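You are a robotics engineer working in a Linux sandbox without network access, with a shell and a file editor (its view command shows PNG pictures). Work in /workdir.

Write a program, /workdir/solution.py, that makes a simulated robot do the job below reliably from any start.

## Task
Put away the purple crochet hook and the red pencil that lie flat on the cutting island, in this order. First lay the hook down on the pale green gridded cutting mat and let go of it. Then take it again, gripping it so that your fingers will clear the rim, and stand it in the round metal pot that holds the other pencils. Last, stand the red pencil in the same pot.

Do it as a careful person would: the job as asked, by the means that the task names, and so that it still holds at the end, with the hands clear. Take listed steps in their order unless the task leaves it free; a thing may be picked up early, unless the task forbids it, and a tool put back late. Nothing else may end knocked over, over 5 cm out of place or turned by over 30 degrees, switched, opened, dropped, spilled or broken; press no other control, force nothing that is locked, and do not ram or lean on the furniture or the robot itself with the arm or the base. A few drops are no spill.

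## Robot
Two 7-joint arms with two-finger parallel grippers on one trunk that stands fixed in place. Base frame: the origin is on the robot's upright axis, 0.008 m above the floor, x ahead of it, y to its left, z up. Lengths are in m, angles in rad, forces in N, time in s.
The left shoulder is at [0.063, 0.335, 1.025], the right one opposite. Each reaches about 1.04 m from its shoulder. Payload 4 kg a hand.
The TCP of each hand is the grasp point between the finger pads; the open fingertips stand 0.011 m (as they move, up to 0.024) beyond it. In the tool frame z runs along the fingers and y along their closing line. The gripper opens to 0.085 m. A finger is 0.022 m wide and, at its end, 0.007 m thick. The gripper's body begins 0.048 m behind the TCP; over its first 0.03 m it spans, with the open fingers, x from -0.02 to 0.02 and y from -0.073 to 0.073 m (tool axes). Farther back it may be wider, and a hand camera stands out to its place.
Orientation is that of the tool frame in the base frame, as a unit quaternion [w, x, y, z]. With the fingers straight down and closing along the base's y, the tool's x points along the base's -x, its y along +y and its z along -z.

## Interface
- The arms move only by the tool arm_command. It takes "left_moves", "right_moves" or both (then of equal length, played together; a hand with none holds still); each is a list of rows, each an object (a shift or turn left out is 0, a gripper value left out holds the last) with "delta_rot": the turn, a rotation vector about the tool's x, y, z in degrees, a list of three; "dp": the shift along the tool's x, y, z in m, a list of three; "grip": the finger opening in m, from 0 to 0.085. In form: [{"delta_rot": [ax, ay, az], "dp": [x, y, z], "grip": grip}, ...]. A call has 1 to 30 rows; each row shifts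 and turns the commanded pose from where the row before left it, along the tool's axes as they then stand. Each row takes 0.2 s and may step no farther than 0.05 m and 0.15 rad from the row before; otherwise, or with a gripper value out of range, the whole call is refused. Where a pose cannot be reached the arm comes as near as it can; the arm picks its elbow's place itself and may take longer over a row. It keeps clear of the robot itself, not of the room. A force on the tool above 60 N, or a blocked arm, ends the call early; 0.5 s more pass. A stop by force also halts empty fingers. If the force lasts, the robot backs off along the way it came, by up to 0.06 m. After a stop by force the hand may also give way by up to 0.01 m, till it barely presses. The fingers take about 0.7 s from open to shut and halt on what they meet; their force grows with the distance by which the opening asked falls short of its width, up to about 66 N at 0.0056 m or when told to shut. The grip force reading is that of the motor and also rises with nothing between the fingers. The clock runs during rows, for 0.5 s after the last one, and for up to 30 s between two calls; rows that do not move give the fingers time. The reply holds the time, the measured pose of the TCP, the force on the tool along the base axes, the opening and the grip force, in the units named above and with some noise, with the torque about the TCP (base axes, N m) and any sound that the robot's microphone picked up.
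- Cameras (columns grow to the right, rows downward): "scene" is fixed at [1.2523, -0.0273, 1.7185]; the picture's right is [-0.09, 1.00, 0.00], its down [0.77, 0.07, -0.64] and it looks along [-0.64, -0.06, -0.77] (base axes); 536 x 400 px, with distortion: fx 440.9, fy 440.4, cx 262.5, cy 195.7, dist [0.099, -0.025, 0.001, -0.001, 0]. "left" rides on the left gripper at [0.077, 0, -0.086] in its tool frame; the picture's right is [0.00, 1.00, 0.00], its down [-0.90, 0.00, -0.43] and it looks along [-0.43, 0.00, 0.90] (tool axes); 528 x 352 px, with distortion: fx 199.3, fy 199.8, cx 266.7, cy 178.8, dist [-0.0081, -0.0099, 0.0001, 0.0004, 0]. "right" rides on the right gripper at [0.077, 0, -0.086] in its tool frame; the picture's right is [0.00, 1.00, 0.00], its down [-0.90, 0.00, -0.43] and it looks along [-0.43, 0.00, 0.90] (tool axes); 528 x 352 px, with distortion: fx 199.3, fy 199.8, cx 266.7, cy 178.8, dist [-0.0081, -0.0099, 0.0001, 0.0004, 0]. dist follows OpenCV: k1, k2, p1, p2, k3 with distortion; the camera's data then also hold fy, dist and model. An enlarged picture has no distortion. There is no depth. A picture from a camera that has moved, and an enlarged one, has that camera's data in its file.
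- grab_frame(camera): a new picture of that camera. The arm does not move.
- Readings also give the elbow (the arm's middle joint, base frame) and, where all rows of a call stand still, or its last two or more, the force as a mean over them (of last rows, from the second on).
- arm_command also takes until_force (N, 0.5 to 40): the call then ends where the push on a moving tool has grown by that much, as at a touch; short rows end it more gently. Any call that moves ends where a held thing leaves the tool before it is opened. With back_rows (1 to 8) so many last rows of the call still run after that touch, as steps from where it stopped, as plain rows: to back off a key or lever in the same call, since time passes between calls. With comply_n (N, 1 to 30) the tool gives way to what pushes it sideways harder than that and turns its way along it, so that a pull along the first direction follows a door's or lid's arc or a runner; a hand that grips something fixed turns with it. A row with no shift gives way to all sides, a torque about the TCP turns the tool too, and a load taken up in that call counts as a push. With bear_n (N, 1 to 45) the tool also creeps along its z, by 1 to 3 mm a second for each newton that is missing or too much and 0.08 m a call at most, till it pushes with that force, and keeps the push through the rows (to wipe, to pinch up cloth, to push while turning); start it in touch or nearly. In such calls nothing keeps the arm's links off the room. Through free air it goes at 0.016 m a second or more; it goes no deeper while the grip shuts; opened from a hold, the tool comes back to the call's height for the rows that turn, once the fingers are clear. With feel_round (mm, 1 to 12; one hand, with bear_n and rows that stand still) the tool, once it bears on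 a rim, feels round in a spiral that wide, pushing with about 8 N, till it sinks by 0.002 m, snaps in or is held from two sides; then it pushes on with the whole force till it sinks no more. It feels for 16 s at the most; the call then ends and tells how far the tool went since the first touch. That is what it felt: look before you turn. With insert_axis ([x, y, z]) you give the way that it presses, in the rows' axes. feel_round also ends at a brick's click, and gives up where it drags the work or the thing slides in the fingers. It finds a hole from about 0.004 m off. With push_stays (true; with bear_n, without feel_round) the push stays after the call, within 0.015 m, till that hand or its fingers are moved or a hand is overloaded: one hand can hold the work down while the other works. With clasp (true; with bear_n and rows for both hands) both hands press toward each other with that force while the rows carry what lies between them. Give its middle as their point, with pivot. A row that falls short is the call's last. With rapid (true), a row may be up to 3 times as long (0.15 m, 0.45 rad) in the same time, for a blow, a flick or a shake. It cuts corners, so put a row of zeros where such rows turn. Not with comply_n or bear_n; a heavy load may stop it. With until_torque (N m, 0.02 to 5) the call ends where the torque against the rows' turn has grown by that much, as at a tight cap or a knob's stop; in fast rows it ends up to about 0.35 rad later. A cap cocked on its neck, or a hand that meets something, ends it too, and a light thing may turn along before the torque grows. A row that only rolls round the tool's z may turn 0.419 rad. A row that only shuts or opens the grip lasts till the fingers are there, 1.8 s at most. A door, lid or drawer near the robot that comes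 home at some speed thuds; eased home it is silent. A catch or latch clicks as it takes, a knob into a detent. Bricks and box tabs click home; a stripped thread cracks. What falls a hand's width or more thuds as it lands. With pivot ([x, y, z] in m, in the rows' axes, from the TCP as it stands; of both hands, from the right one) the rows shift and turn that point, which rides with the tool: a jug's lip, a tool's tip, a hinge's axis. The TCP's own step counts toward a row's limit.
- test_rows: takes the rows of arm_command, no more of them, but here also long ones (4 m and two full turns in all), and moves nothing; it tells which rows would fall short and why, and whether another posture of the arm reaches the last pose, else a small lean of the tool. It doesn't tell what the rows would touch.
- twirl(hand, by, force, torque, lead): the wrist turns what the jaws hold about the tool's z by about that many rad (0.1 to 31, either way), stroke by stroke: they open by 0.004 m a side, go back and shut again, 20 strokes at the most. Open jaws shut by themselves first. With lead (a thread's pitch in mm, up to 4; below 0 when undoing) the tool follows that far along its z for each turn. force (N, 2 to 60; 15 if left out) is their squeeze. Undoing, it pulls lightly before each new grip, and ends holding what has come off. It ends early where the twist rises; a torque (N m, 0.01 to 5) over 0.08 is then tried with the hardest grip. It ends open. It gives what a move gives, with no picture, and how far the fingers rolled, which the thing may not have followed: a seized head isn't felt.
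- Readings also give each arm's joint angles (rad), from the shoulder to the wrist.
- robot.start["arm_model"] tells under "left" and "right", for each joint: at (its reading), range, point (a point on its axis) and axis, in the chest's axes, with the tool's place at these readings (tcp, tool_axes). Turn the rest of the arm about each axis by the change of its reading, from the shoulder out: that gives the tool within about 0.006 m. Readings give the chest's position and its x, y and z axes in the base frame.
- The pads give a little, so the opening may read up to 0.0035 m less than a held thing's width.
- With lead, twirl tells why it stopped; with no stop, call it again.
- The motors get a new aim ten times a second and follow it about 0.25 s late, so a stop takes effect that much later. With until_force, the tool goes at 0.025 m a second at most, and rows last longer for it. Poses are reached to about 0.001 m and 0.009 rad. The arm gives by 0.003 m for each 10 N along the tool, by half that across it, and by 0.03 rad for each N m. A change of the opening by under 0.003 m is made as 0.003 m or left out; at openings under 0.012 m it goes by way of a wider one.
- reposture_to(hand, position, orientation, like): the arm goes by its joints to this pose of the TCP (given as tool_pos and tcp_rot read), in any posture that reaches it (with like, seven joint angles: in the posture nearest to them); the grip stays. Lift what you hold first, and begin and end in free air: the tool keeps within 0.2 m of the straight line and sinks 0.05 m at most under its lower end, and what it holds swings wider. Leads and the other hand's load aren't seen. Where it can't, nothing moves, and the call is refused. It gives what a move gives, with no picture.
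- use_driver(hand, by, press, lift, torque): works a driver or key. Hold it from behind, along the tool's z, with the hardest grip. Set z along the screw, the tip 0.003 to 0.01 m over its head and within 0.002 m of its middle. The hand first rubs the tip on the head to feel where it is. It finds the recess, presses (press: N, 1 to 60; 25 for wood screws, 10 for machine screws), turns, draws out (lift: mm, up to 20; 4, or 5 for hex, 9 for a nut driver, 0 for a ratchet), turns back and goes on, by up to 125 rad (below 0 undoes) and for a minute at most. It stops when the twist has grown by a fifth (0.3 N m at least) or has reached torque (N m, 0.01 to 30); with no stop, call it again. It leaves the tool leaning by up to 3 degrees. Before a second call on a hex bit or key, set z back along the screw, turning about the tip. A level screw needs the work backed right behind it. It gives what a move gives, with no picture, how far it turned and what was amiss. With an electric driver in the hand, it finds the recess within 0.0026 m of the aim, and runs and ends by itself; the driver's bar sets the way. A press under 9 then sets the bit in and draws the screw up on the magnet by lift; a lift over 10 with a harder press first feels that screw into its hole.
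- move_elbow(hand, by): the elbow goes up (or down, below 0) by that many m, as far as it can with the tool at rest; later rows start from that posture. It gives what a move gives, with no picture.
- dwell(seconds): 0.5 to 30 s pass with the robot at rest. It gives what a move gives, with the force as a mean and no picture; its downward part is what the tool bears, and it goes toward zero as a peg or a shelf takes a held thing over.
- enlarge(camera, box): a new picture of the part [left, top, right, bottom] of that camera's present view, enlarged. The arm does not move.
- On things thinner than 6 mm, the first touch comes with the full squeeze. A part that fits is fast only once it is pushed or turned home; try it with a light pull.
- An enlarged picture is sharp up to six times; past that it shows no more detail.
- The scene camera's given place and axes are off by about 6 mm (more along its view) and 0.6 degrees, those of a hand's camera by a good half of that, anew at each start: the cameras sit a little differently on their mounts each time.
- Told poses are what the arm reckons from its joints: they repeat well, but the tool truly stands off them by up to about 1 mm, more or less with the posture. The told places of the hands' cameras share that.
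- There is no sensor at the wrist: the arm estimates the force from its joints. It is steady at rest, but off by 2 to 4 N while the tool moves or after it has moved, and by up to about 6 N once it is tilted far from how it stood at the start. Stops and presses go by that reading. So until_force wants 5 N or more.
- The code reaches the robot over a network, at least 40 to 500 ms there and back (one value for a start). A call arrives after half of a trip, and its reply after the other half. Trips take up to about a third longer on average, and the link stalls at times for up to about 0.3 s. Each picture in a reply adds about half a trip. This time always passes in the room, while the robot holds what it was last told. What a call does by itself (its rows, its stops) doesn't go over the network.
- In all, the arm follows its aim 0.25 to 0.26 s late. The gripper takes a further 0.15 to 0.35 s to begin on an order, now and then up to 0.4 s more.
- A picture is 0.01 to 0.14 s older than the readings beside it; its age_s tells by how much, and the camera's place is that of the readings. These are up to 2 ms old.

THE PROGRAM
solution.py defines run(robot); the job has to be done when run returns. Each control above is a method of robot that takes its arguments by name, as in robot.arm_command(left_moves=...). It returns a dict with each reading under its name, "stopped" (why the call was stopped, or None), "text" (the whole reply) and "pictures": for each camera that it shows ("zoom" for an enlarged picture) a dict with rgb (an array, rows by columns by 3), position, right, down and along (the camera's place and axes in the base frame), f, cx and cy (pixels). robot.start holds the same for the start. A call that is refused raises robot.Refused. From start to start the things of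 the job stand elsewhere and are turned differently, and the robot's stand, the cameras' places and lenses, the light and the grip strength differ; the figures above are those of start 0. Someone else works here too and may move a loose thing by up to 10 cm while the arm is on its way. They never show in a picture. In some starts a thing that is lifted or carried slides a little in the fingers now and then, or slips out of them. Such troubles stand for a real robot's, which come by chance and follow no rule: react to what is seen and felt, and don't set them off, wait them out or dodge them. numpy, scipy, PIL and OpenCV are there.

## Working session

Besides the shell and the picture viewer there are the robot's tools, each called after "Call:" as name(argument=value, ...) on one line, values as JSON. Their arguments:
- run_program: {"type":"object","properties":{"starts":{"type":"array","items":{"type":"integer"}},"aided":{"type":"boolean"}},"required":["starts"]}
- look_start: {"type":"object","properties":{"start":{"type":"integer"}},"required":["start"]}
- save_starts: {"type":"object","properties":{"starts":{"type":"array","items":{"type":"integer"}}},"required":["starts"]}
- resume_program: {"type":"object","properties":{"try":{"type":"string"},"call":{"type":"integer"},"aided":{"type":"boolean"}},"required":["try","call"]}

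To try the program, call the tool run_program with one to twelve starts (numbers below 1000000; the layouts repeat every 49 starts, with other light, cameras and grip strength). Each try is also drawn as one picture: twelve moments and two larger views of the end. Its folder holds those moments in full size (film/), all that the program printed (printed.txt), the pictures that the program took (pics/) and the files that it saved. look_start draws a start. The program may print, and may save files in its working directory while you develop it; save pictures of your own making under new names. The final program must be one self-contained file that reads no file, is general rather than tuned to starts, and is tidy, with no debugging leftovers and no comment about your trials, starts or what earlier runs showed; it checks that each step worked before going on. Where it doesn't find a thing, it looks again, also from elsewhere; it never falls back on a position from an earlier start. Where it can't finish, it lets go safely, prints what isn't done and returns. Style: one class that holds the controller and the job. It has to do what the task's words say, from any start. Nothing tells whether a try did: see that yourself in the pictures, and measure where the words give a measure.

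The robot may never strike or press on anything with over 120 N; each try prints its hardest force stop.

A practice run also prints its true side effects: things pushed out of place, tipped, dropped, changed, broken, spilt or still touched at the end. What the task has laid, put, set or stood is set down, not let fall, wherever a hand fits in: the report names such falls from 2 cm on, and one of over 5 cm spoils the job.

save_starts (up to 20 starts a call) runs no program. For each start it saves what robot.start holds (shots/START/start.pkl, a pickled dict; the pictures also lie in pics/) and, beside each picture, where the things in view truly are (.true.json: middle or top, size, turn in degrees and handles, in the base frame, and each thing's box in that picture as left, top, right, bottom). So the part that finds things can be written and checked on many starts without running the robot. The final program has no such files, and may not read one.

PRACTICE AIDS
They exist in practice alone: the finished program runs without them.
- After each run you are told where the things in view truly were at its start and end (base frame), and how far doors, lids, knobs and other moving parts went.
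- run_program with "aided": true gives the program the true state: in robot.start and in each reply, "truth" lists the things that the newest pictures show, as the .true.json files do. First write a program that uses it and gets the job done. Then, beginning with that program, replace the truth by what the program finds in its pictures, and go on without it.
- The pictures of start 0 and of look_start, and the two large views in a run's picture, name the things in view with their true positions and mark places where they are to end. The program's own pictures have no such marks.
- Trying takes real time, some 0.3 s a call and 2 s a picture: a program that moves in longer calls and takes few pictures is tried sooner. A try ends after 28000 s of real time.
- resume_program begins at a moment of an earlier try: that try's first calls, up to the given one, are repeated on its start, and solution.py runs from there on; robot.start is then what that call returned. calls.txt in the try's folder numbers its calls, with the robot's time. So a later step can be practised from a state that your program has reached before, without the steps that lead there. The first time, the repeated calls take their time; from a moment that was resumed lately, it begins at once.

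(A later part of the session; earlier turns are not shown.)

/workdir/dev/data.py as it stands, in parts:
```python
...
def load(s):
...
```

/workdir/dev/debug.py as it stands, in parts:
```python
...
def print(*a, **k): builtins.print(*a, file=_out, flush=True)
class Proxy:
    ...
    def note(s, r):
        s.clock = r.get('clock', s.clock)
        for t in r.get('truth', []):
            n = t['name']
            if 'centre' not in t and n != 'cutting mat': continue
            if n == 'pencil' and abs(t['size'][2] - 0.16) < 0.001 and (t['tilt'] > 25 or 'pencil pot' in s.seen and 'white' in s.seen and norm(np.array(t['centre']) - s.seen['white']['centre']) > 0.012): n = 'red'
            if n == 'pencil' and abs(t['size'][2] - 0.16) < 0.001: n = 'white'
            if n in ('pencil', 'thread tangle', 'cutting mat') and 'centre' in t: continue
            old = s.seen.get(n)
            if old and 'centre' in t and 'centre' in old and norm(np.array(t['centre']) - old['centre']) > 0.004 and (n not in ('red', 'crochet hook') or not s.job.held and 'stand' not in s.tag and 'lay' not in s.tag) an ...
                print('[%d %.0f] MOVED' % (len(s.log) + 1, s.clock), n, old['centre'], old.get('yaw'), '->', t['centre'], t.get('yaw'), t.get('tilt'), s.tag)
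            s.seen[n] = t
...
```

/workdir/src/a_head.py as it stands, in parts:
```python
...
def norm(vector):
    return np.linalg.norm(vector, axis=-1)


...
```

```bash
cd /workdir && for s in 1 22; do echo "== $s"; cut -c1-230 runs/010_start$s/dbg.txt | head -90; done
```

```text
== 1
[19 20] find_pot [ 0.472  -0.074   0.9251] [0.52 0.27] [-3.  -1.   0.1]
[19 20] find_rod pencil [ 0.6091 -0.1391  0.9291  3.0764  0.    ] [6.   6.   0.97 0.11] err al 0.8 ac -1.0 z 0.1 an 0.3
[19 20] find_rod hook [ 0.7139 -0.1226  0.9306  2.368   0.    ] [11.   11.    0.99  0.4 ] err al 1.9 ac 1.3 z 0.6 an -0.3
[30 60] find_pot [ 0.472  -0.075   0.9251] [0.51 0.28] [-3.  -2.   0.1]
[30 60] find_pencils 6
[30 60] choose_grasp hook right reach 0.132 turn 180 pitch 40 roll 0 [ 0.3 14.3]
[33 72] MOVED crochet hook [0.664, -0.072, 0.93] 46.0 -> [0.669, -0.131, 0.93] 47.0 0 /pick/travel
[34 72] MOVED crochet hook [0.669, -0.131, 0.93] 47.0 -> [0.67, -0.138, 0.93] 48.0 0 /pick
[34 72] !! pick: the hook has moved
the hook has moved
[45 82] find_rod hook [ 0.7213 -0.1866  0.9306  2.4124  0.    ] [4.   4.   0.99 0.28] err al 2.4 ac 2.1 z 0.6 an 0.2
[45 82] choose_grasp hook left reach 0.030 turn 180 pitch 40 roll 0 [ 0.1 17.9]
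[54 106] touch True [ 0.6963 -0.1619  0.9503 -0.7452  0.7012 -0.0001] q[ 0.7  0.8  0.1  1.1 -0.3  0.5  0.3] F[-0.9, -0.1, 0.4] w0.0285
[58 109] measure_hold hook w0.0122 reach 0.0300 pitch 30.8 [ 0.99  0.   -9.17] centre err along -0.8 across 6.3 y 0.5
[62 112] measure_hold hook w0.0122 reach 0.0300 pitch 30.8 [0.98 0.   0.  ] centre err along -1.3 across 6.9 y 1.1
[64 116] touch True [ 0.6654 -0.1617  0.9572 -1.0156  0.5396  0.0035] q[ 0.6  0.9 -0.   0.9 -0.3  0.9  0.5] F[-0.5, 1.8, -0.9] w0.0122
[67 120] choose_grasp hook right reach 0.030 turn 180 pitch 60 roll 0 [ 0.6 14.1]
[76 143] touch True [ 0.6555 -0.1548  0.9473 -0.9332  1.0474 -0.0024] q[ 0.7  0.9  0.   1.3  1.1  1.3 -2.2] F[2.6, 1.0, 5.2] w0.0275
[80 147] measure_hold hook w0.0122 reach 0.0345 pitch 76.0 [ 0.83  4.5  16.04] centre err along 3.0 across -12.4 y -1.1
[82 152] MOVED sewing pattern [1.277, -0.196, 0.992] -92.0 -> [1.283, -0.205, 0.942] -90.0 0 /lay/travel
[82 152] MOVED sewing pattern [1.283, -0.205, 0.942] -90.0 -> [1.287, -0.199, 0.972] -91.0 0 /lay/travel
[82 152] MOVED sewing pattern [1.287, -0.199, 0.972] -91.0 -> [1.286, -0.206, 0.952] -98.0 0 /lay/travel
[82 152] MOVED sewing pattern [1.286, -0.206, 0.952] -98.0 -> [1.296, -0.196, 0.962] -85.0 0 /lay/travel
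[83 152] MOVED sewing pattern [1.296, -0.196, 0.962] -85.0 -> [1.277, -0.196, 0.992] -92.0 0 /lay/travel
[83 152] MOVED sewing pattern [1.277, -0.196, 0.992] -92.0 -> [1.283, -0.205, 0.942] -90.0 0 /lay/travel
[83 152] MOVED sewing pattern [1.283, -0.205, 0.942] -90.0 -> [1.287, -0.199, 0.972] -91.0 0 /lay/travel
[83 152] MOVED sewing pattern [1.287, -0.199, 0.972] -91.0 -> [1.286, -0.206, 0.952] -98.0 0 /lay/travel
[83 152] MOVED sewing pattern [1.286, -0.206, 0.952] -98.0 -> [1.296, -0.196, 0.962] -85.0 0 /lay/travel
[84 152] MOVED sewing pattern [1.296, -0.196, 0.962] -85.0 -> [1.277, -0.196, 0.992] -92.0 0 /lay/check_hold/measure_hold
[84 152] MOVED sewing pattern [1.277, -0.196, 0.992] -92.0 -> [1.283, -0.205, 0.942] -90.0 0 /lay/check_hold/measure_hold
[84 152] MOVED sewing pattern [1.283, -0.205, 0.942] -90.0 -> [1.287, -0.199, 0.972] -91.0 0 /lay/check_hold/measure_hold
[84 152] MOVED sewing pattern [1.287, -0.199, 0.972] -91.0 -> [1.286, -0.206, 0.952] -98.0 0 /lay/check_hold/measure_hold
[84 152] MOVED sewing pattern [1.286, -0.206, 0.952] -98.0 -> [1.296, -0.196, 0.962] -85.0 0 /lay/check_hold/measure_hold
[84 152] measure_hold hook w0.0122 reach 0.0335 pitch 76.0 [ 1. -1.  0.] centre err along 2.3 across -13.0 y -0.8
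[85 154] MOVED sewing pattern [1.296, -0.196, 0.962] -85.0 -> [1.277, -0.196, 0.992] -92.0 0 /lay
[85 154] MOVED sewing pattern [1.277, -0.196, 0.992] -92.0 -> [1.283, -0.205, 0.942] -90.0 0 /lay
[85 154] MOVED sewing pattern [1.283, -0.205, 0.942] -90.0 -> [1.287, -0.199, 0.972] -91.0 0 /lay
[85 154] MOVED sewing pattern [1.287, -0.199, 0.972] -91.0 -> [1.286, -0.206, 0.952] -98.0 0 /lay
[85 154] MOVED sewing pattern [1.286, -0.206, 0.952] -98.0 -> [1.296, -0.196, 0.962] -85.0 0 /lay
[86 154] MOVED sewing pattern [1.296, -0.196, 0.962] -85.0 -> [1.277, -0.196, 0.992] -92.0 0 /lay
[86 154] MOVED sewing pattern [1.277, -0.196, 0.992] -92.0 -> [1.283, -0.205, 0.942] -90.0 0 /lay
[86 154] MOVED sewing pattern [1.283, -0.205, 0.942] -90.0 -> [1.286, -0.206, 0.952] -98.0 0 /lay
[86 154] MOVED sewing pattern [1.286, -0.206, 0.952] -98.0 -> [1.287, -0.199, 0.972] -91.0 0 /lay
[86 154] MOVED sewing pattern [1.287, -0.199, 0.972] -91.0 -> [1.296, -0.196, 0.962] -85.0 0 /lay
[86 154] !! lay: the right arm fell short of its goal
the right arm fell short of its goal
[87 156] MOVED sewing pattern [1.296, -0.196, 0.962] -85.0 -> [1.277, -0.196, 0.992] -92.0 0 /recover
[87 156] MOVED sewing pattern [1.277, -0.196, 0.992] -92.0 -> [1.283, -0.205, 0.942] -90.0 0 /recover
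[87 156] MOVED sewing pattern [1.283, -0.205, 0.942] -90.0 -> [1.287, -0.199, 0.972] -91.0 0 /recover
[87 156] MOVED sewing pattern [1.287, -0.199, 0.972] -91.0 -> [1.286, -0.206, 0.952] -98.0 0 /recover
[87 156] MOVED sewing pattern [1.286, -0.206, 0.952] -98.0 -> [1.296, -0.196, 0.962] -85.0 0 /recover
[88 156] MOVED sewing pattern [1.296, -0.196, 0.962] -85.0 -> [1.277, -0.196, 0.992] -92.0 0 /check_hold/measure_hold
[88 156] MOVED sewing pattern [1.277, -0.196, 0.992] -92.0 -> [1.283, -0.205, 0.942] -90.0 0 /check_hold/measure_hold
[88 156] MOVED sewing pattern [1.283, -0.205, 0.942] -90.0 -> [1.287, -0.199, 0.972] -91.0 0 /check_hold/measure_hold
[88 156] MOVED sewing pattern [1.287, -0.199, 0.972] -91.0 -> [1.286, -0.206, 0.952] -98.0 0 /check_hold/measure_hold
[88 156] MOVED sewing pattern [1.286, -0.206, 0.952] -98.0 -> [1.296, -0.196, 0.962] -85.0 0 /check_hold/measure_hold
[88 156] measure_hold hook w0.0122 reach 0.0335 pitch 76.6 [0.91 0.   0.57] centre err along 3.6 across -9.2 y -0.3
[89 156] MOVED sewing pattern [1.296, -0.196, 0.962] -85.0 -> [1.277, -0.196, 0.992] -92.0 0 /lay/travel
[89 156] MOVED sewing pattern [1.277, -0.196, 0.992] -92.0 -> [1.283, -0.205, 0.942] -90.0 0 /lay/travel
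[89 156] MOVED sewing pattern [1.283, -0.205, 0.942] -90.0 -> [1.287, -0.199, 0.972] -91.0 0 /lay/travel
[89 156] MOVED sewing pattern [1.287, -0.199, 0.972] -91.0 -> [1.286, -0.206, 0.952] -98.0 0 /lay/travel
[89 156] MOVED sewing pattern [1.286, -0.206, 0.952] -98.0 -> [1.296, -0.196, 0.962] -85.0 0 /lay/travel
[90 159] MOVED sewing pattern [1.296, -0.196, 0.962] -85.0 -> [1.277, -0.196, 0.992] -92.0 0 /lay/travel
[90 159] MOVED sewing pattern [1.277, -0.196, 0.992] -92.0 -> [1.283, -0.205, 0.942] -90.0 0 /lay/travel
[90 159] MOVED sewing pattern [1.283, -0.205, 0.942] -90.0 -> [1.287, -0.199, 0.972] -91.0 0 /lay/travel
[90 159] MOVED sewing pattern [1.287, -0.199, 0.972] -91.0 -> [1.286, -0.206, 0.952] -98.0 0 /lay/travel
[91 159] MOVED sewing pattern [1.286, -0.206, 0.952] -98.0 -> [1.277, -0.196, 0.992] -92.0 0 /lay/travel
[91 159] MOVED sewing pattern [1.277, -0.196, 0.992] -92.0 -> [1.283, -0.205, 0.942] -90.0 0 /lay/travel
[91 159] MOVED sewing pattern [1.283, -0.205, 0.942] -90.0 -> [1.287, -0.199, 0.972] -91.0 0 /lay/travel
[91 159] MOVED sewing pattern [1.287, -0.199, 0.972] -91.0 -> [1.286, -0.206, 0.952] -98.0 0 /lay/travel
[92 159] MOVED sewing pattern [1.286, -0.206, 0.952] -98.0 -> [1.277, -0.196, 0.992] -92.0 0 /lay/check_hold/measure_hold
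[92 159] MOVED sewing pattern [1.277, -0.196, 0.992] -92.0 -> [1.283, -0.205, 0.942] -90.0 0 /lay/check_hold/measure_hold
[92 159] MOVED sewing pattern [1.283, -0.205, 0.942] -90.0 -> [1.287, -0.199, 0.972] -91.0 0 /lay/check_hold/measure_hold
[92 159] MOVED sewing pattern [1.287, -0.199, 0.972] -91.0 -> [1.286, -0.206, 0.952] -98.0 0 /lay/check_hold/measure_hold
[92 159] measure_hold hook w0.0122 reach 0.0340 pitch 76.0 [ 0.91  0.5  -0.57] centre err along 3.8 across -9.2 y 0.7
[93 161] MOVED sewing pattern [1.286, -0.206, 0.952] -98.0 -> [1.277, -0.196, 0.992] -92.0 0 /lay
[93 161] MOVED sewing pattern [1.277, -0.196, 0.992] -92.0 -> [1.283, -0.205, 0.942] -90.0 0 /lay
[93 161] MOVED sewing pattern [1.283, -0.205, 0.942] -90.0 -> [1.287, -0.199, 0.972] -91.0 0 /lay
[93 161] MOVED sewing pattern [1.287, -0.199, 0.972] -91.0 -> [1.286, -0.206, 0.952] -98.0 0 /lay
[94 162] MOVED sewing pattern [1.286, -0.206, 0.952] -98.0 -> [1.277, -0.196, 0.992] -92.0 0 /lay
[94 162] MOVED sewing pattern [1.277, -0.196, 0.992] -92.0 -> [1.283, -0.205, 0.942] -90.0 0 /lay
[94 162] MOVED sewing pattern [1.283, -0.205, 0.942] -90.0 -> [1.287, -0.199, 0.972] -91.0 0 /lay
[94 162] MOVED sewing pattern [1.287, -0.199, 0.972] -91.0 -> [1.286, -0.206, 0.952] -98.0 0 /lay
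[94 162] !! lay: the right arm fell short of its goal
the right arm fell short of its goal
[95 163] MOVED sewing pattern [1.286, -0.206, 0.952] -98.0 -> [1.277, -0.196, 0.992] -92.0 0 /recover
[95 163] MOVED sewing pattern [1.277, -0.196, 0.992] -92.0 -> [1.287, -0.199, 0.972] -91.0 0 /recover
[95 163] MOVED sewing pattern [1.287, -0.199, 0.972] -91.0 -> [1.283, -0.205, 0.942] -90.0 0 /recover
[95 163] MOVED sewing pattern [1.283, -0.205, 0.942] -90.0 -> [1.286, -0.206, 0.952] -98.0 0 /recover
[96 163] MOVED sewing pattern [1.286, -0.206, 0.952] -98.0 -> [1.277, -0.196, 0.992] -92.0 0 /check_hold/measure_hold
== 22
[19 20] find_pot [ 0.702  -0.216   0.9231] [0.57 0.34] [-3.  -1.  -0.9]
[19 20] find_rod pencil [ 0.8423 -0.1583  0.9271 -2.3842  0.    ] [4.   4.   0.71 0.1 ] err al -0.5 ac -4.7 z -0.9 an -0.6
[19 20] find_rod hook [ 0.7986 -0.0493  0.9286 -0.453   0.    ] [8.   8.   0.99 0.31] err al -1.0 ac 0.4 z -1.4 an 0.0
[33 64] find_pot [ 0.703  -0.216   0.9231] [0.56 0.34] [-2.  -1.  -0.9]
[33 64] find_pencils 6
[33 64] choose_grasp hook left reach 0.132 turn 0 pitch 60 roll 0 [ 0.  26.6]
[41 82] !! pick: the hook has moved
the hook has moved
[53 98] find_rod hook [ 0.8004 -0.0509  0.9286 -0.4495  0.    ] [4.   4.   0.99 0.53] err al 1.3 ac -0.0 z -1.4 an 0.2
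[53 98] choose_grasp hook left reach 0.030 turn 0 pitch 40 roll 0 [ 0.  28.4]
[63 120] touch True [ 0.8214 -0.0607  0.9496 -0.4597  0.7024 -0.0008] q[ 0.6  1.   0.2  0.8 -0.3  0.6  0.1] F[0.2, 1.5, 3.0] w0.0276
[67 124] measure_hold hook w0.0120 reach 0.0300 pitch 40.0 [0.97 0.   0.  ] centre err along -1.9 across -0.8 y -0.1
[71 128] measure_hold hook w0.0120 reach 0.0295 pitch 45.2 [ 0.99 -0.5   5.16] centre err along -2.0 across -4.0 y 0.5
[73 132] touch True [0.7513 0.2411 0.9549 0.5225 0.7833 0.0014] q[ 0.8  0.8  0.9  1.5 -0.1  0.5 -0.8] F[-0.2, 0.8, 0.4] w0.0120
[76 136] choose_grasp hook left reach 0.014 turn 0 pitch 10 roll 0 [ 0.1 21.1]
[81 146] touch True [ 0.7446  0.2397  0.9526  0.4907  0.1699 -0.0029] q[ 0.3  0.9  0.5  0.7 -0.3  1.4 -0.5] F[0.4, 0.1, 2.7] w0.0280
[85 149] measure_hold hook w0.0120 reach 0.0120 pitch 23.8 [ 1.01 -2.   13.75] centre err along -4.9 across -14.0 y 0.0
[88 152] measure_hold hook w0.0120 reach 0.0125 pitch 23.8 [1.1 0.5 0. ] centre err along -5.0 across -14.7 y 0.5
[90 156] touch True [0.6852 0.2542 0.9569 0.0133 0.4108 0.0048] q[ 0.4  0.6  0.4  1.5 -0.3  0.7  0. ] F[-0.3, 2.0, 1.7] w0.0120
[93 160] choose_grasp hook left reach 0.030 turn 0 pitch 0 roll 0 [ 0.  18.8]
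[98 169] touch True [ 0.702   0.2543  0.9512  0.006  -0.004  -0.002 ] q[ 0.2  0.9  0.2  0.7 -0.2  1.5 -0. ] F[0.1, 1.1, 1.2] w0.0280
[103 173] measure_hold hook w0.0120 reach 0.0270 pitch 0.0 [ 1.05 -3.    0.  ] centre err along -3.1 across -0.5 y -0.3
[106 179] measure_hold hook w0.0120 reach 0.0300 pitch -5.7 [ 0.99  3.   -5.73] centre err along 0.1 across 4.5 y -0.2
[109 184] touch True [ 0.7877  0.298   0.956  -2.0239 -0.0988 -0.1752] q[ 0.   1.  -0.1  0.6  0.1  1.4  1.9] F[1.2, 1.0, 0.4] w0.0120
[113 188] choose_grasp hook right reach 0.132 turn 180 pitch 50 roll 0 [0.2 4.9]
[121 209] touch True [ 0.7413  0.1996  0.9589  1.0948  0.8664 -0.0015] q[-2.5 -1.  -2.6  0.8 -1.3  0.9  1.2] F[0.6, -3.5, 3.3] w0.0224
[123 212] !! pick: the grip missed the hook
the grip missed the hook
[140 234] find_rod hook [ 0.8079  0.3263  0.9316 -2.0575  0.    ] [4.   4.   0.99 0.33] err al -1.9 ac -0.2 z -1.4 an -0.9
[140 234] choose_grasp hook right reach 0.132 turn 180 pitch 50 roll 0 [0.6 4.9]
[150 255] touch True [0.7406 0.1984 0.9575 1.0877 0.8569 0.0024] q[ 0.2  1.2 -1.2  0.8  0.9  0.7  0.2] F[0.3, -4.0, 2.3] w0.0220
[152 257] !! pick: the grip missed the hook
the grip missed the hook
[165 277] find_rod hook [ 0.8075  0.3263  0.9316 -2.0457  0.    ] [4.   4.   0.99 0.34] err al -1.3 ac -0.5 z -1.4 an -0.2
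[165 277] choose_grasp hook right reach 0.132 turn 180 pitch 50 roll 0 [0.4 4.9]
[174 297] touch True [ 0.7422  0.1976  0.9581  1.1024  0.8621 -0.0033] q[ 0.2  1.2 -1.2  0.8  0.9  0.7  0.3] F[0.5, -0.6, 2.7] w0.0220
[177 300] !! pick: the grip missed the hook
the grip missed the hook
[192 320] find_rod hook [ 0.8075  0.3265  0.9316 -2.0449  0.    ] [4.   4.   0.99 0.34] err al -1.5 ac -0.5 z -1.4 an -0.2
[192 320] choose_grasp hook right reach 0.132 turn 180 pitch 50 roll 0 [0.4 4.9]
[202 340] touch True [ 0.7425  0.1983  0.9582  1.0963  0.8659 -0.0008] q[ 0.2  1.2 -1.1  0.8  0.8  0.7  0.3] F[0.2, -3.6, 3.2] w0.0220
[204 342] !! pick: the grip missed the hook
the grip missed the hook
[218 362] find_rod hook [ 0.7927  0.3313  0.9316 -1.8598  0.    ] [4.   4.   0.99 0.34] err al -1.6 ac 0.5 z -1.4 an -0.6
[218 362] choose_grasp hook right reach 0.132 turn 180 pitch 50 roll 0 [3.3 4.9]
[227 381] touch True [0.7517 0.1934 0.9582 1.2859 0.8659 0.0043] q[ 0.2  1.3 -1.2  0.6  0.6  0.9  0.7] F[0.2, -2.8, 0.6] w0.0220
[229 383] !! pick: the grip missed the hook
the grip missed the hook
[244 403] find_rod hook [ 0.7927  0.3311  0.9316 -1.8594  0.    ] [4.   4.   0.99 0.34] err al -1.4 ac 0.6 z -1.4 an -0.5
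[244 403] choose_grasp hook right reach 0.132 turn 180 pitch 50 roll 0 [3.3 4.9]
[254 425] touch True [0.7522 0.1936 0.9589 1.2775 0.8717 0.0044] q[ 0.2  1.3 -1.2  0.6  0.6  0.9  0.7] F[-0.3, -3.4, 0.3] w0.0220
[256 427] !! pick: the grip missed the hook
the grip missed the hook
[272 447] find_rod hook [ 0.7926  0.3312  0.9316 -1.8599  0.    ] [4.   4.   0.99 0.35] err al -1.4 ac 0.5 z -1.4 an -0.6
[272 447] choose_grasp hook right reach 0.132 turn 180 pitch 50 roll 0 [3.2 4.9]
[282 470] touch True [ 0.7519  0.1936  0.958   1.2897  0.8647 -0.0001] q[ 0.2  1.3 -1.1  0.5  0.5  0.9  0.8] F[-0.3, -1.1, 0.7] w0.0220
[284 472] !! pick: the grip missed the hook
the grip missed the hook
[298 490] find_rod hook [ 0.8047  0.3262  0.9316 -2.0118  0.    ] [4.   4.   0.99 0.36] err al -1.3 ac -0.0 z -1.4 an -0.3
[298 490] choose_grasp pencil right reach 0.014 turn 180 pitch 20 roll 4 [15.2 32.5]
[308 516] touch True [ 0.8345 -0.1695  0.9513  0.761   0.3414  0.0679] q[ 0.1  1.2 -0.5  0.3  0.3  1.4  0.6] F[0.4, -0.5, 2.8] w0.0248
[311 519] !! pick: the grip missed the pencil
the grip missed the pencil
[323 532] find_rod pencil [ 0.8442 -0.1575  0.9271 -2.3663  0.    ] [3.   3.   0.98 0.11] err al -1.1 ac 0.3 z -0.9 an 0.4
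[323 532] choose_grasp pencil right reach 0.014 turn 180 pitch 20 roll 4 [13.5 31.4]
[330 550] touch True [ 0.8318 -0.166   0.9511  0.7744  0.3456  0.0634] q[ 0.1  1.1 -0.5  0.3  0.3  1.4  0.6] F[-0.9, -2.0, 1.9] w0.0256
[336 555] measure_hold pencil w0.0080 reach 0.0195 pitch -9.2 [  1.01   5.5  -29.22] centre err along -3.2 across 28.9 y 1.0
[339 563] measure_hold pencil w0.0080 reach 0.0180 pitch -9.2 [ 0.72 -1.5   0.  ] centre err along -3.9 across 28.3 y 0.4
[341 566] touch True [ 0.7116 -0.096   0.9549  2.9159 -0.1574 -0.1761] q[ 0.4  1.1 -0.5  0.4  0.7  1.7  2.4] F[-1.0, -1.3, 0.6] w0.0080
[344 570] choose_grasp pencil right reach 0.014 turn 0 pitch 30 roll 0 [0.7 1.4]
[348 585] !! pick: the pencil has moved
the pencil has moved
[359 597] find_rod pencil [ 0.7091 -0.0923  0.9271 -0.1773  0.    ] [4.   4.   0.98 0.67] err al -1.1 ac -0.6 z -0.9 an -0.2
[359 597] choose_grasp pencil right reach 0.014 turn 0 pitch 30 roll 0 [1.6 1.4]
[366 613] touch True [ 0.7198 -0.0934  0.9502 -0.1783  0.5303 -0.0007] q[ 0.6  0.7  0.2  1.2  0.3  0.8 -0.8] F[0.0, -2.3, 2.3] w0.0248
[370 617] measure_hold pencil w0.0088 reach 0.0120 pitch 32.3 [ 1.03 -2.    2.29] centre err along -0.3 across -2.8 y -0.1
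[374 626] measure_hold pencil w0.0088 reach 0.0120 pitch 32.3 [1.09 0.   0.  ] centre err along -0.9 across -3.2 y 0.1
[377 636] touch True [ 0.6925 -0.2759  1.0731 -1.7435 -1.2021  0.0034] q[-0.4  0.9 -0.   1.  -1.1  1.6 -1.2] F[0.8, -0.9, 3.9] w0.0088 cost 1.0 dz 1.7
[390 655] find_pot [ 0.699  -0.216   0.9231] [0.53 0.35] [-2.  -1.  -0.9]
[390 655] find_standing pencil 0.94
[390 655] find_pencils 5
   FINAL pencil [ 2. -3.  9.] span 0.135 143
END 659.5 393 standing {'pencil'} cpu 115.234985146
```

```bash
cd /workdir && sed -i "s/and 'portfolio' not in n and 'book' not in n:/and 'portfolio' not in n and 'book' not in n and 'pattern' not in n:/" dev/debug.py && cat dev/track.py && cat dev/pics.py && for s in 2 16; do echo "== $s"; grep -v "sewing pattern" runs/010_start$s/dbg.txt | grep -v "find_p\|touch\|find_st" | cut -c1-150; done; grep -v "sewing pattern" runs/010_start0/dbg.txt | tail -4
```

```text
import pickle,sys,numpy as np
d=sys.argv[1]; a,b=int(sys.argv[2]),int(sys.argv[3]); what=sys.argv[4] if len(sys.argv)>4 else 'crochet hook'
start,log,keep=pickle.load(open(d+'/log.pkl','rb'))
for i,(n,k,r,tag) in enumerate(log,1):
    if a<=i<=b:
        T=[t for t in r.get('truth',[]) if 'centre' in t and (t['name']==what or what=='red' and t['name']=='pencil' and t['size'][2]==0.16)]
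        print(i,n[:8],tag[-22:],r.get('clock'),*[(r[h+'_tool_pos'],r[h+'_grip_width'],r[h+'_grip_force']) for h in ('left','right') if h+'_tool_pos' in r and (abs(r[h+'_tool_pos'][1])<0.41)],[(t['centre'],t['yaw'],t['tilt'],t['foot_top_z']) for t in T],(r.get('stopped') or '')[:60], [l for l in r['text'].split('\n') if 'sound' in l or 'hear' in l])
import pickle,cv2,numpy as np,sys,glob
d=sys.argv[1]; F=sorted(f for f in glob.glob(d+'/pics/*.png') if '/000_' not in f)
a=int(sys.argv[2]) if len(sys.argv)>2 else 0; b=int(sys.argv[3]) if len(sys.argv)>3 else a+12
print(len(F))
ims=[]
for i,f in list(enumerate(F))[a:b]:
    im=cv2.imread(f); o=np.zeros((356,530,3),np.uint8); o[:min(354,im.shape[0]),:528]=im[:354,:528]; cv2.putText(o,f'{i} '+f.split('/')[-1][:-4],(5,18),0,0.55,(0,255,255),1); ims.append(o)
while len(ims)%3: ims.append(ims[0]*0)
cv2.imwrite('view/a.jpg',np.vstack([np.hstack(ims[i:i+3]) for i in range(0,len(ims),3)]),[1,92])
== 2
[19 18] find_rod hook [ 0.7785  0.0563  0.9355 -1.6037  0.    ] [8.   8.   0.99 0.7 ] err al -0.3 ac 1.0 z -1.5 an 0.1
[19 18] find_rod pencil [ 0.6685 -0.0075  0.934   1.537   0.    ] [11.   11.    1.    0.36] err al -0.5 ac -0.3 z -2.0 an 0.1
[31 58] choose_grasp hook right reach 0.050 turn 180 pitch 60 roll 0 [ 1.7 13.7]
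[46 85] measure_hold hook w0.0120 reach 0.0500 pitch 62.9 [0.99 0.   2.86] centre err along 0.6 across -1.2 y 0.1
[49 90] measure_hold hook w0.0120 reach 0.0500 pitch 62.9 [1.02 0.   0.  ] centre err along 0.6 across -0.8 y -0.0
[55 98] choose_grasp hook left reach 0.132 turn 180 pitch 60 roll 0 [0.1 4.3]
[70 126] measure_hold hook w0.0060 reach 0.1325 pitch 62.3 [1.11 0.5  2.29] centre err along 2.8 across 2.3 y 1.5
[75 136] measure_hold hook w0.0060 reach 0.1335 pitch 62.3 [1.1 1.  0. ] centre err along 4.5 across 0.7 y 0.7
   FINAL hook [-18.  25.  15.] span 0.143 107
[92 166] choose_grasp pencil right reach 0.014 turn 0 pitch 40 roll 0 [0.2 2.9]
[104 193] measure_hold pencil w0.0089 reach 0.0145 pitch 41.7 [1.27 0.5  1.72] centre err along -1.2 across -2.3 y -0.5
[109 206] measure_hold pencil w0.0089 reach 0.0135 pitch 41.7 [ 1.17 -1.    0.  ] centre err along -2.1 across -2.7 y -0.1
   FINAL hook [-18.  24.  15.] span 0.143 107
   FINAL pencil [ 4. -6.  8.] span 0.132 143
END 243.9 130 standing {'hook', 'pencil'} cpu 59.311734142
== 16
[19 19] find_rod hook [ 0.4261  0.074   0.9305 -0.0805  0.    ] [3.   3.   0.99 0.38] err al 3.1 ac -2.7 z -1.5 an -0.6
[19 19] find_rod pencil [ 0.5863 -0.0643  0.929   3.1191  0.    ] [6.   6.   0.97 0.1 ] err al -2.4 ac 0.5 z -1.0 an -0.3
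[31 60] choose_grasp hook left reach 0.132 turn 0 pitch 10 roll 0 [ 0.  15.5]
[44 84] measure_hold hook w0.0060 reach 0.1375 pitch 10.0 [0.8 5.5 0. ] centre err along -3.2 across 0.6 y -0.5
[48 90] measure_hold hook w0.0060 reach 0.1415 pitch 10.0 [1.13 4.   0.  ] centre err along -0.2 across -0.6 y -0.4
[53 98] choose_grasp hook right reach 0.132 turn 180 pitch 60 roll 0 [0.1 2.7]
[66 126] measure_hold hook w0.0060 reach 0.1335 pitch 61.7 [1.35 1.5  1.72] centre err along 4.4 across 2.5 y 1.2
[70 135] measure_hold hook w0.0060 reach 0.1335 pitch 61.7 [1.3 0.  0. ] centre err along 4.2 across 1.5 y 0.9
   FINAL hook [-24. -20.  16.] span 0.144 90
[85 160] choose_grasp pencil right reach 0.040 turn 180 pitch -12 roll 0 [ 0.  10.6]
[96 187] measure_hold pencil w0.0087 reach 0.0415 pitch -13.7 [ 1.13  1.5  -1.72] centre err along 1.4 across 1.8 y 0.1
[99 192] measure_hold pencil w0.0087 reach 0.0415 pitch -12.6 [0.83 0.   1.15] centre err along 1.4 across 0.8 y -0.3
[105 200] choose_grasp pencil right reach 0.014 turn 0 pitch 40 roll 0 [0.3 1.8]
[115 228] measure_hold pencil w0.0087 reach 0.0115 pitch 42.9 [ 0.88 -2.5   2.86] centre err along -3.6 across -3.2 y 0.1
[119 239] measure_hold pencil w0.0087 reach 0.0115 pitch 42.3 [ 0.98  0.   -0.57] centre err along -2.5 across -3.2 y -0.4
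   FINAL hook [-24. -20.  16.] span 0.144 90
   FINAL pencil [ 26. -21.  23.] span 0.159 167
END 272.6 137 standing {'hook', 'pencil'} cpu 79.543905407
[144 303] find_pencils 6
   FINAL hook [-18.  26.  16.] span 0.144 105
   FINAL pencil [-25. -22.  21.] span 0.157 164
END 310.2 147 standing {'hook', 'pencil'} cpu 60.478257122
```

```bash
cd /workdir && cat > dev/hold.py <<'E'
import pickle,sys,numpy as np
from scipy.spatial.transform import Rotation
np.set_printoptions(precision=1,suppress=True,linewidth=200)
for d in sys.argv[1:]:
    start,log,keep=pickle.load(open(d+'/log.pkl','rb')); print(d); ref={}
    for i,(n,k,r,tag) in enumerate(log,1):
        for h in ('left','right'):
            if h+'_tool_pos' not in r: continue
            w=r[h+'_grip_width']
            if w>0.014: ref.pop(h,None); continue
            tcp=np.array(r[h+'_tool_pos']); R=Rotation.from_quat(np.roll(r[h+'_tcp_rot'],-1)).as_matrix()
            T=[t for t in r.get('truth',[]) if 'centre' in t and (t['name']=='crochet hook' or t['name']=='pencil' and t['size'][2]==0.16) and np.linalg.norm(t['centre']-tcp)<0.1]
            if not T: continue
            t=min(T,key=lambda t: abs(((t['centre']-tcp)@R)[1])); c=(t['centre']-tcp)@R*1000
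            if h not in ref: ref[h]=c; print('  ',i,h,t['name'],'grip',c,w,r[h+'_grip_force'])
            elif np.linalg.norm(c-ref[h])>2.5 or w<0.003: print('      ',i,tag[-20:],'shift',c-ref[h],'gravity',-R[2]*10,w); ref[h]=c
E
python3 dev/hold.py runs/010_start{0,2,16,7,22} runs/009_start* | head -70; python3 dev/hold.py runs/010_start1 | head -12
```

```text
runs/010_start0
   43 right crochet hook grip [-27.    0.    8.7] 0.0121 65.8
   85 left crochet hook grip [27.7  0.8 63.5] 0.0059 64.3
       94 /stand shift [-1.3  0.5  2.2] gravity [ 6.8 -0.   7.4] 0.0059
   120 right pencil grip [41.7  0.7 64. ] 0.0088 65.5
runs/010_start2
   44 right crochet hook grip [-19.4   0.5   0.8] 0.012 24.9
   68 left crochet hook grip [21.8  1.4 70.5] 0.006 23.3
   102 right pencil grip [41.1  0.2 63.2] 0.0089 24.3
runs/010_start16
   42 left crochet hook grip [-72.7  -0.3   8.5] 0.006 31.5
   64 right crochet hook grip [21.3  0.8 69.8] 0.006 31.1
   94 right pencil grip [-31.8   0.6  30.2] 0.0087 32.7
   113 right pencil grip [40.6  0.3 63.8] 0.0087 33.1
runs/010_start7
   41 left crochet hook grip [-22.7   0.3   3.5] 0.0121 93.8
       60 /lay/travel shift [-2.3 -0.3  1.4] gravity [-8.4  0.   5.4] 0.0121
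       78 /lay/touch shift [ 1.8 -0.5 -3. ] gravity [-8.8 -0.   4.7] 0.0121
   92 left crochet hook grip [29.5 -0.3 66.3] 0.0059 92.3
       93 /pick shift [-3.3  1.2  2.9] gravity [-7.7  0.   6.4] 0.0059
   128 right pencil grip [-35.   -0.5  31.4] 0.0088 93.5
   146 right pencil grip [33.2  1.5 72.9] 0.0088 93.3
runs/010_start22
   65 left crochet hook grip [23.7  0.1 47. ] 0.012 27.9
   83 left crochet hook grip [50.7 -0.2 29.5] 0.012 28.2
   100 left crochet hook grip [43.  -0.3 19. ] 0.012 27.9
   123 right crochet hook grip [23.1  0.3 69.8] 0.0 22.5
   152 right crochet hook grip [25.5  0.5 69.8] 0.0 18.1
   177 right crochet hook grip [25.1  0.5 70.7] 0.0 22.0
   204 right crochet hook grip [25.1 -0.8 69.2] 0.0 22.6
   229 right crochet hook grip [23.5 -0.1 70.2] 0.0 22.8
   256 right crochet hook grip [23.2 -1.3 69.6] 0.0 22.7
   284 right crochet hook grip [24.2 -0.8 69.4] 0.0 22.5
   311 right pencil grip [-72.2  -0.3   5.7] 0.0 18.3
   333 right pencil grip [-71.1  -0.2  -0.3] 0.008 28.2
       340 /lay shift [-0.8  0.8  2.5] gravity [1.5 1.8 9.7] 0.008
   368 right pencil grip [49.1 -0.8 54.9] 0.0088 27.7
runs/009_start0
   45 right crochet hook grip [51.4  0.2 -0.8] 0.0121 65.2
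       49 /lay/travel shift [1.3 0.2 3. ] gravity [ 4.3 -0.   9. ] 0.0121
   67 left crochet hook grip [28.9  0.4 66.8] 0.0121 65.7
runs/009_start1
   39 right crochet hook grip [-39.5  -0.4  19.4] 0.0122 68.3
   57 right crochet hook grip [23.6  2.1 72.3] 0.0122 69.0
   83 right pencil grip [-5.5 -0.4 28.8] 0.009 68.4
   102 right pencil grip [25.4  2.1 78.7] 0.009 68.8
runs/010_start1
   56 left crochet hook grip [-40.5   0.5  -7.2] 0.0122 68.7
   78 right crochet hook grip [-29.3  -0.6 -15.5] 0.0122 68.6
       85 /lay shift [ 2.4  0.4 -1.5] gravity [-9.6 -1.7  2.4] 0.0122
       98 /lay/travel shift [ 2.2  0.6 -1. ] gravity [-9.5 -1.8  2.3] 0.0122
```

```bash
cd /workdir && cat > dev/pencils.py <<'E'
import pickle,sys,numpy as np
np.set_printoptions(precision=0,suppress=True,linewidth=200)
d=sys.argv[1]
start,log,keep=pickle.load(open(d+'/log.pkl','rb')); last={}
pot=np.array([t for t in start['truth'] if t['name']=='pencil pot'][0]['centre'])
for i,(n,k,r,tag) in enumerate([(0,0,start,'')]+log):
    for t in r.get('truth',[]):
        if 'centre' in t and t['name'] in('pencil','crochet hook','pencil pot') and np.linalg.norm(t['centre'][:2]-pot[:2])<0.06:
            key=(t['name'],tuple(t['size']),)
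            c=(t['centre']-pot)*1000
            if key in last and any(np.linalg.norm(c-o)<3 for o in last[key][-3:]): continue
            last.setdefault(key,[]).append(c); print(i,tag[-18:],t['name'],t['size'][2],c,t['yaw'],t['tilt'],t['foot_top_z'])
E
python3 dev/pencils.py runs/010_start7; ls runs/010_start7/pics | wc -l; ls runs/010_start22/pics | sed -n '60,75p' | tr '\n' ' '
```

```text
0  pencil 0.184 [-32.  22.  36.] -6.0 8 [0.943, 1.127]
0  pencil 0.176 [-4. 39. 32.] -6.0 9 [0.943, 1.119]
0  pencil 0.16 [-35. -14.  24.] -6.0 8 [0.943, 1.103]
0  pencil 0.168 [-12. -37.  28.] -6.0 9 [0.943, 1.111]
0  pencil 0.168 [36.  8. 27.] -7.0 13 [0.943, 1.109]
0  pencil pot 0.12 [0. 0. 0.] -6.0 0 [0.939, 1.059]
0  pencil 0.176 [ 35. -14.  31.] -6.0 14 [0.943, 1.117]
74 /lay/travel pencil 0.176 [26. 15. 27.] 0.0 23 [0.943, 1.109]
74 /lay/travel pencil 0.184 [ 9. 13. 21.] 30.0 37 [0.943, 1.097]
74 /lay/travel pencil 0.168 [-15. -37.  28.] -7.0 9 [0.943, 1.111]
97 /stand/travel crochet hook 0.011 [-12.   7. 224.] -159.0 99 [1.15, 1.296]
98 /stand/travel crochet hook 0.011 [-10.   9. 226.] -159.0 99 [1.152, 1.298]
100 /stand crochet hook 0.011 [  7. -14.  36.] -160.0 81 [0.963, 1.108]
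102 /stand/touch crochet hook 0.011 [  7. -16.  17.] -160.0 81 [0.943, 1.089]
103 /stand crochet hook 0.011 [ 11. -28.  16.] -161.0 72 [0.943, 1.086]
150 /stand/travel pencil 0.16 [-31. -23. 242.] -96.0 158 [1.165, 1.317]
153 /stand pencil 0.16 [-21.  12.  40.] -99.0 171 [0.959, 1.119]
153 /stand pencil 0.184 [11. 19. 23.] 60.0 34 [0.943, 1.101]
154 /stand/touch pencil 0.16 [-22.  12.  24.] -99.0 171 [0.943, 1.103]
154 /stand/touch pencil 0.16 [-36. -14.  24.] -7.0 9 [0.943, 1.103]
155 /stand pencil 0.16 [-28.  13.  21.] -100.0 163 [0.942, 1.098]
94
106_zoom.png 116_zoom.json 116_zoom.png 124_zoom.json 124_zoom.png 127_zoom.json 127_zoom.png 142_zoom.json 142_zoom.png 158_zoom.json 158_zoom.png 160_zoom.json 160_zoom.png 162_zoom.json 162_zoom.png 166_zoom.json 
```

```bash
cd /workdir && cat > dev/arm.py <<'E'
import pickle,sys,numpy as np
from scipy.spatial.transform import Rotation
np.set_printoptions(precision=3,suppress=True,linewidth=200)
d=sys.argv[1]; a,b,h=int(sys.argv[2]),int(sys.argv[3]),sys.argv[4]
start,log,keep=pickle.load(open(d+'/log.pkl','rb'))
for i,(n,k,r,tag) in enumerate(log,1):
    if a<=i<=b and h+'_tool_pos' in r and n!='enlarge' and n!='test_rows':
        tcp=np.array(r[h+'_tool_pos']); R=Rotation.from_quat(np.roll(r[h+'_tcp_rot'],-1)).as_matrix()
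        print(i,tag[-14:],r['clock'],'tcp',tcp,'wr',tcp-0.309*R[:,2],'el',np.array(r[h+'_elbow']),np.round(r[h+'_joint angles'],1),r[h+'_contact_force'],(r['stopped'] or '')[:30])
E
python3 dev/arm.py runs/010_start7 50 78 left; python3 dev/arm.py runs/010_start22 146 152 right; python3 dev/pics.py runs/010_start22 33 39
```

```text
50 /recover 98.2 tcp [ 0.917 -0.034  0.992] wr [0.669 0.023 1.166] el [0.36  0.08  1.182] [ 0.7  1.2  1.   0.7 -0.9  0.6  0.1] [-3.1, -1.3, -3.5] 
53 /lay/travel 99.8 tcp [ 0.917 -0.034  1.002] wr [0.669 0.02  1.177] el [0.36  0.081 1.184] [ 0.7  1.2  1.   0.7 -0.9  0.6  0.1] [-3.5, 0.6, -5.5] 
55 /lay 101.3 tcp [ 0.915 -0.035  0.98 ] wr [0.663 0.024 1.148] el [0.354 0.075 1.185] [ 0.7  1.2  0.9  0.8 -1.   0.5  0.2] [-3.3, -1.3, -3.8] 
56 /lay/touch 105.0 tcp [ 0.918 -0.032  0.977] wr [0.663 0.027 1.141] el [0.355 0.074 1.182] [ 0.7  1.2  0.9  0.8 -1.   0.5  0.2] [-1.8, 0.4, -0.6] 
57 /recover 106.5 tcp [ 0.916 -0.035  0.993] wr [0.664 0.024 1.162] el [0.354 0.076 1.186] [ 0.7  1.2  1.   0.7 -1.   0.5  0.1] [-1.5, -1.5, -3.0] 
60 /lay/travel 108.2 tcp [ 0.917 -0.034  1.003] wr [0.663 0.023 1.169] el [0.353 0.077 1.188] [ 0.7  1.2  1.   0.7 -1.   0.5  0.1] [-1.3, -0.1, -3.4] 
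62 /lay 109.7 tcp [ 0.915 -0.033  0.98 ] wr [0.658 0.025 1.14 ] el [0.35  0.073 1.188] [ 0.7  1.2  0.9  0.8 -1.   0.4  0.2] [-0.3, -0.2, -2.4] 
63 /lay/touch 113.4 tcp [ 0.918 -0.031  0.978] wr [0.658 0.029 1.133] el [0.352 0.075 1.189] [ 0.7  1.2  0.9  0.8 -1.   0.4  0.2] [-0.8, -0.5, -0.4] 
64 /recover 114.8 tcp [ 0.917 -0.034  0.991] wr [0.659 0.025 1.151] el [0.35  0.074 1.19 ] [ 0.7  1.2  0.9  0.8 -1.   0.4  0.2] [-2.5, 0.0, -3.9] 
67 /lay/travel 116.5 tcp [ 0.914 -0.034  1.   ] wr [0.648 0.027 1.145] el [0.341 0.071 1.201] [ 0.8  1.1  0.9  0.9 -1.   0.3  0.3] [-2.0, 0.1, -2.9] 
69 /lay 118.1 tcp [ 0.916 -0.032  0.983] wr [0.651 0.028 1.13 ] el [0.346 0.072 1.195] [ 0.8  1.1  0.9  0.9 -1.   0.3  0.3] [-1.7, -0.1, -3.3] 
70 /lay 119.0 tcp [ 0.916 -0.033  0.983] wr [0.65  0.028 1.129] el [0.346 0.072 1.195] [ 0.8  1.1  0.8  0.9 -1.1  0.3  0.3] [-1.5, 0.2, -2.7] 
71 /recover 120.6 tcp [ 0.915 -0.034  1.01 ] wr [0.65  0.026 1.158] el [0.342 0.073 1.202] [ 0.8  1.1  0.9  0.8 -1.   0.4  0.2] [-2.9, -1.0, -3.4] 
74 /lay/travel 124.5 tcp [0.773 0.017 1.002] wr [0.708 0.281 1.148] el [0.417 0.353 1.246] [-0.   1.  -0.3  0.9 -0.9  1.   1.7] [-1.7, -0.3, -1.8] 
76 /lay 126.0 tcp [0.774 0.017 0.98 ] wr [0.708 0.282 1.125] el [0.423 0.356 1.236] [-0.1  1.1 -0.3  0.9 -0.9  1.   1.7] [-1.9, -1.5, 1.0] 
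77 /lay 126.9 tcp [0.774 0.017 0.979] wr [0.708 0.282 1.123] el [0.424 0.356 1.235] [-0.1  1.1 -0.3  0.9 -0.9  1.   1.7] [-1.5, -3.3, 1.9] 
78 /lay/touch 129.6 tcp [0.774 0.017 0.969] wr [0.708 0.282 1.114] el [0.426 0.358 1.231] [-0.1  1.1 -0.3  0.9 -0.9  1.   1.7] [-2.2, -1.0, -0.8] stopped in row 10 (left hand):
146 /pick/travel 250.7 tcp [0.739 0.201 0.988] wr [ 0.629 -0.009  1.185] el [ 0.447 -0.266  1.178] [ 0.2  1.2 -1.2  0.8  0.9  0.7  0.2] [2.7, -1.5, 1.7] 
147 /pick/travel 251.4 tcp [0.741 0.199 0.986] wr [ 0.63  -0.011  1.183] el [ 0.447 -0.267  1.177] [ 0.2  1.2 -1.2  0.8  0.9  0.7  0.2] [1.3, -1.3, 0.9] 
149 /pick 252.9 tcp [0.741 0.198 0.961] wr [ 0.631 -0.01   1.16 ] el [ 0.451 -0.269  1.169] [ 0.2  1.2 -1.2  0.8  0.9  0.7  0.2] [0.5, -3.8, 1.3] 
150 /pick/touch 255.1 tcp [0.741 0.198 0.958] wr [ 0.632 -0.008  1.16 ] el [ 0.45  -0.265  1.168] [ 0.2  1.2 -1.2  0.8  0.9  0.7  0.2] [0.3, -4.0, 2.3] stopped in row 8 (right hand):
151 /pick 255.9 tcp [0.741 0.198 0.959] wr [ 0.632 -0.01   1.159] el [ 0.451 -0.268  1.168] [ 0.2  1.2 -1.2  0.8  0.9  0.7  0.2] [0.3, -3.7, 1.4] 
152 /pick 257.4 tcp [0.741 0.199 0.959] wr [ 0.632 -0.01   1.159] el [ 0.451 -0.267  1.168] [ 0.2  1.2 -1.2  0.8  0.9  0.7  0.2] [0.6, -3.3, 0.7] 
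85
```

View /workdir/runs/010_start22/film.png

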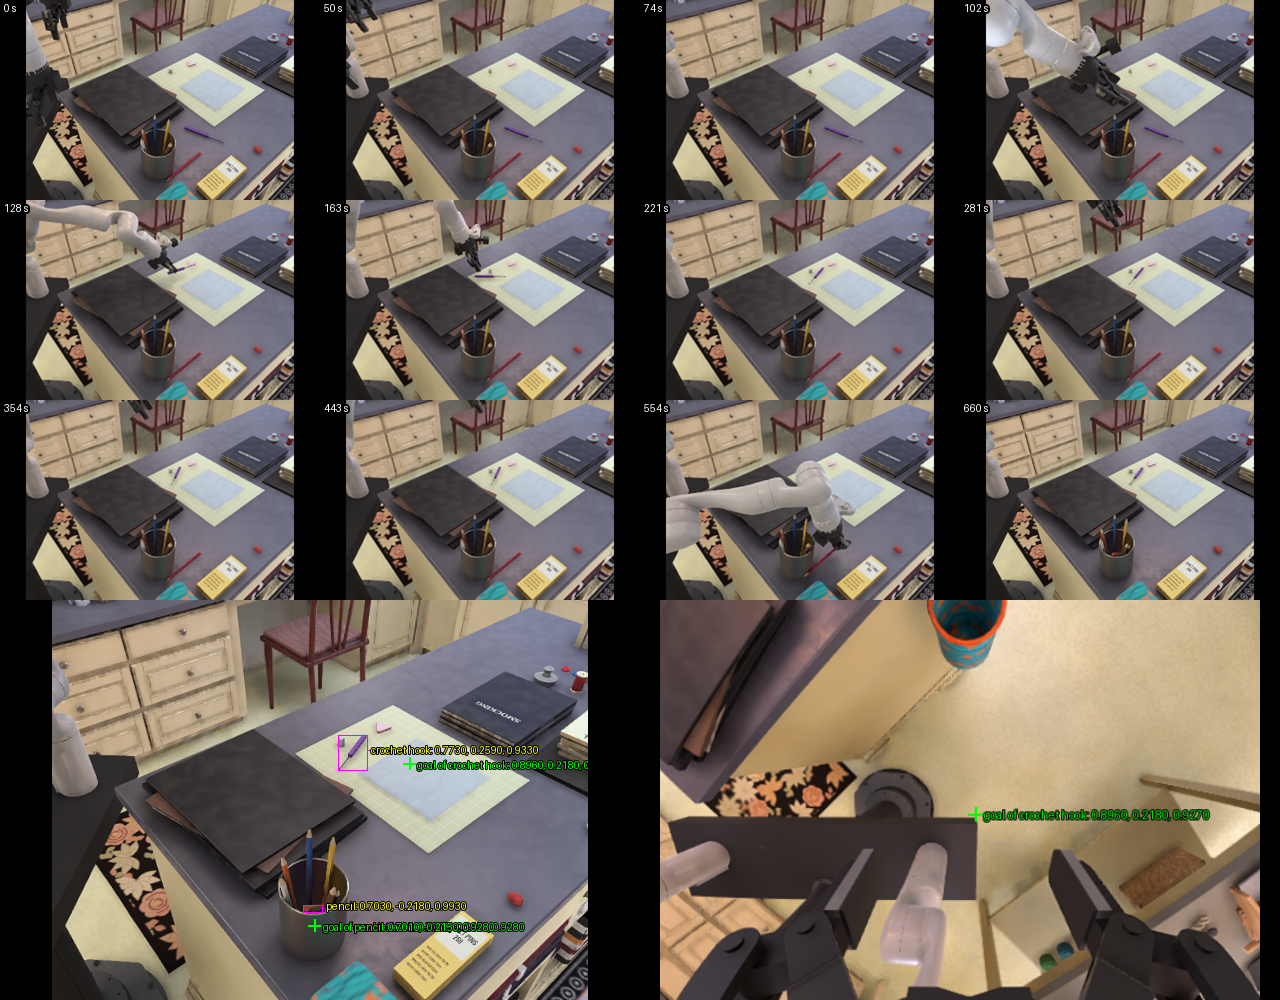

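```bash
cd /workdir && cat > dev/relief.py <<'E'
import pickle,sys,numpy as np,cv2
sys.path.insert(0,'/workdir')
ims=[]
for d in sys.argv[1:]:
    start,log,keep=pickle.load(open(d+'/log.pkl','rb'))
    R=keep['relief']; im=cv2.applyColorMap(np.clip(R/0.08*255,0,255).astype(np.uint8),cv2.COLORMAP_JET); im[R==0]=0
    im[(R==0)&keep['mat']]=(60,90,60); im[(R==0)&keep['bare']]=(110,170,110); im[(R==0)&keep['free']]=(110,80,110)
    im=cv2.resize(im,None,fx=2,fy=2,interpolation=0); seen=set()
    for r in [start]+[l[2] for l in log[:20]]:
        for t in r.get('truth',[]):
            if 'centre' in t and tuple(t['centre']) not in seen and t['centre'][2]>0.9 and t['name']!='pencil':
                seen.add(tuple(t['centre'])); a=np.radians(t['yaw']); u=np.array([np.cos(a),np.sin(a)]); v=np.array([-u[1],u[0]])
                P=[(np.array(t['centre'][:2])+i*u*t['size'][0]/2+j*v*t['size'][1]/2-[0.2,-0.7])/0.002 for i,j in((1,1),(1,-1),(-1,-1),(-1,1))]
                cv2.polylines(im,[np.array(P)[:,::-1].astype(np.int32)],True,(255,255,255),1)
                if len(sys.argv)==2 and 'portf' in t['name']: print(t['centre'],t['size'],t['yaw'],t['foot_top_z'])
    ims.append(im[::-1,::-1])
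while len(ims)%2 and len(ims)>1: ims.append(ims[0]*0)
cv2.imwrite('view/a.png',ims[0] if len(ims)==1 else np.vstack([np.hstack(ims[i:i+2]) for i in range(0,len(ims),2)]))
E
python3 dev/relief.py runs/010_start22
```

```text
[0.562, 0.074, 0.968] [0.33, 0.27, 0.008] -46.0 [0.964, 0.972]
[0.567, 0.067, 0.96] [0.31, 0.27, 0.008] -34.0 [0.956, 0.964]
[0.565, 0.066, 0.949] [0.37, 0.27, 0.014] -44.0 [0.942, 0.956]
[0.57, 0.078, 0.939] [0.3, 0.27, 0.006] -33.0 [0.936, 0.942]
[0.575, 0.062, 0.93] [0.36, 0.27, 0.012] -41.0 [0.924, 0.936]
```

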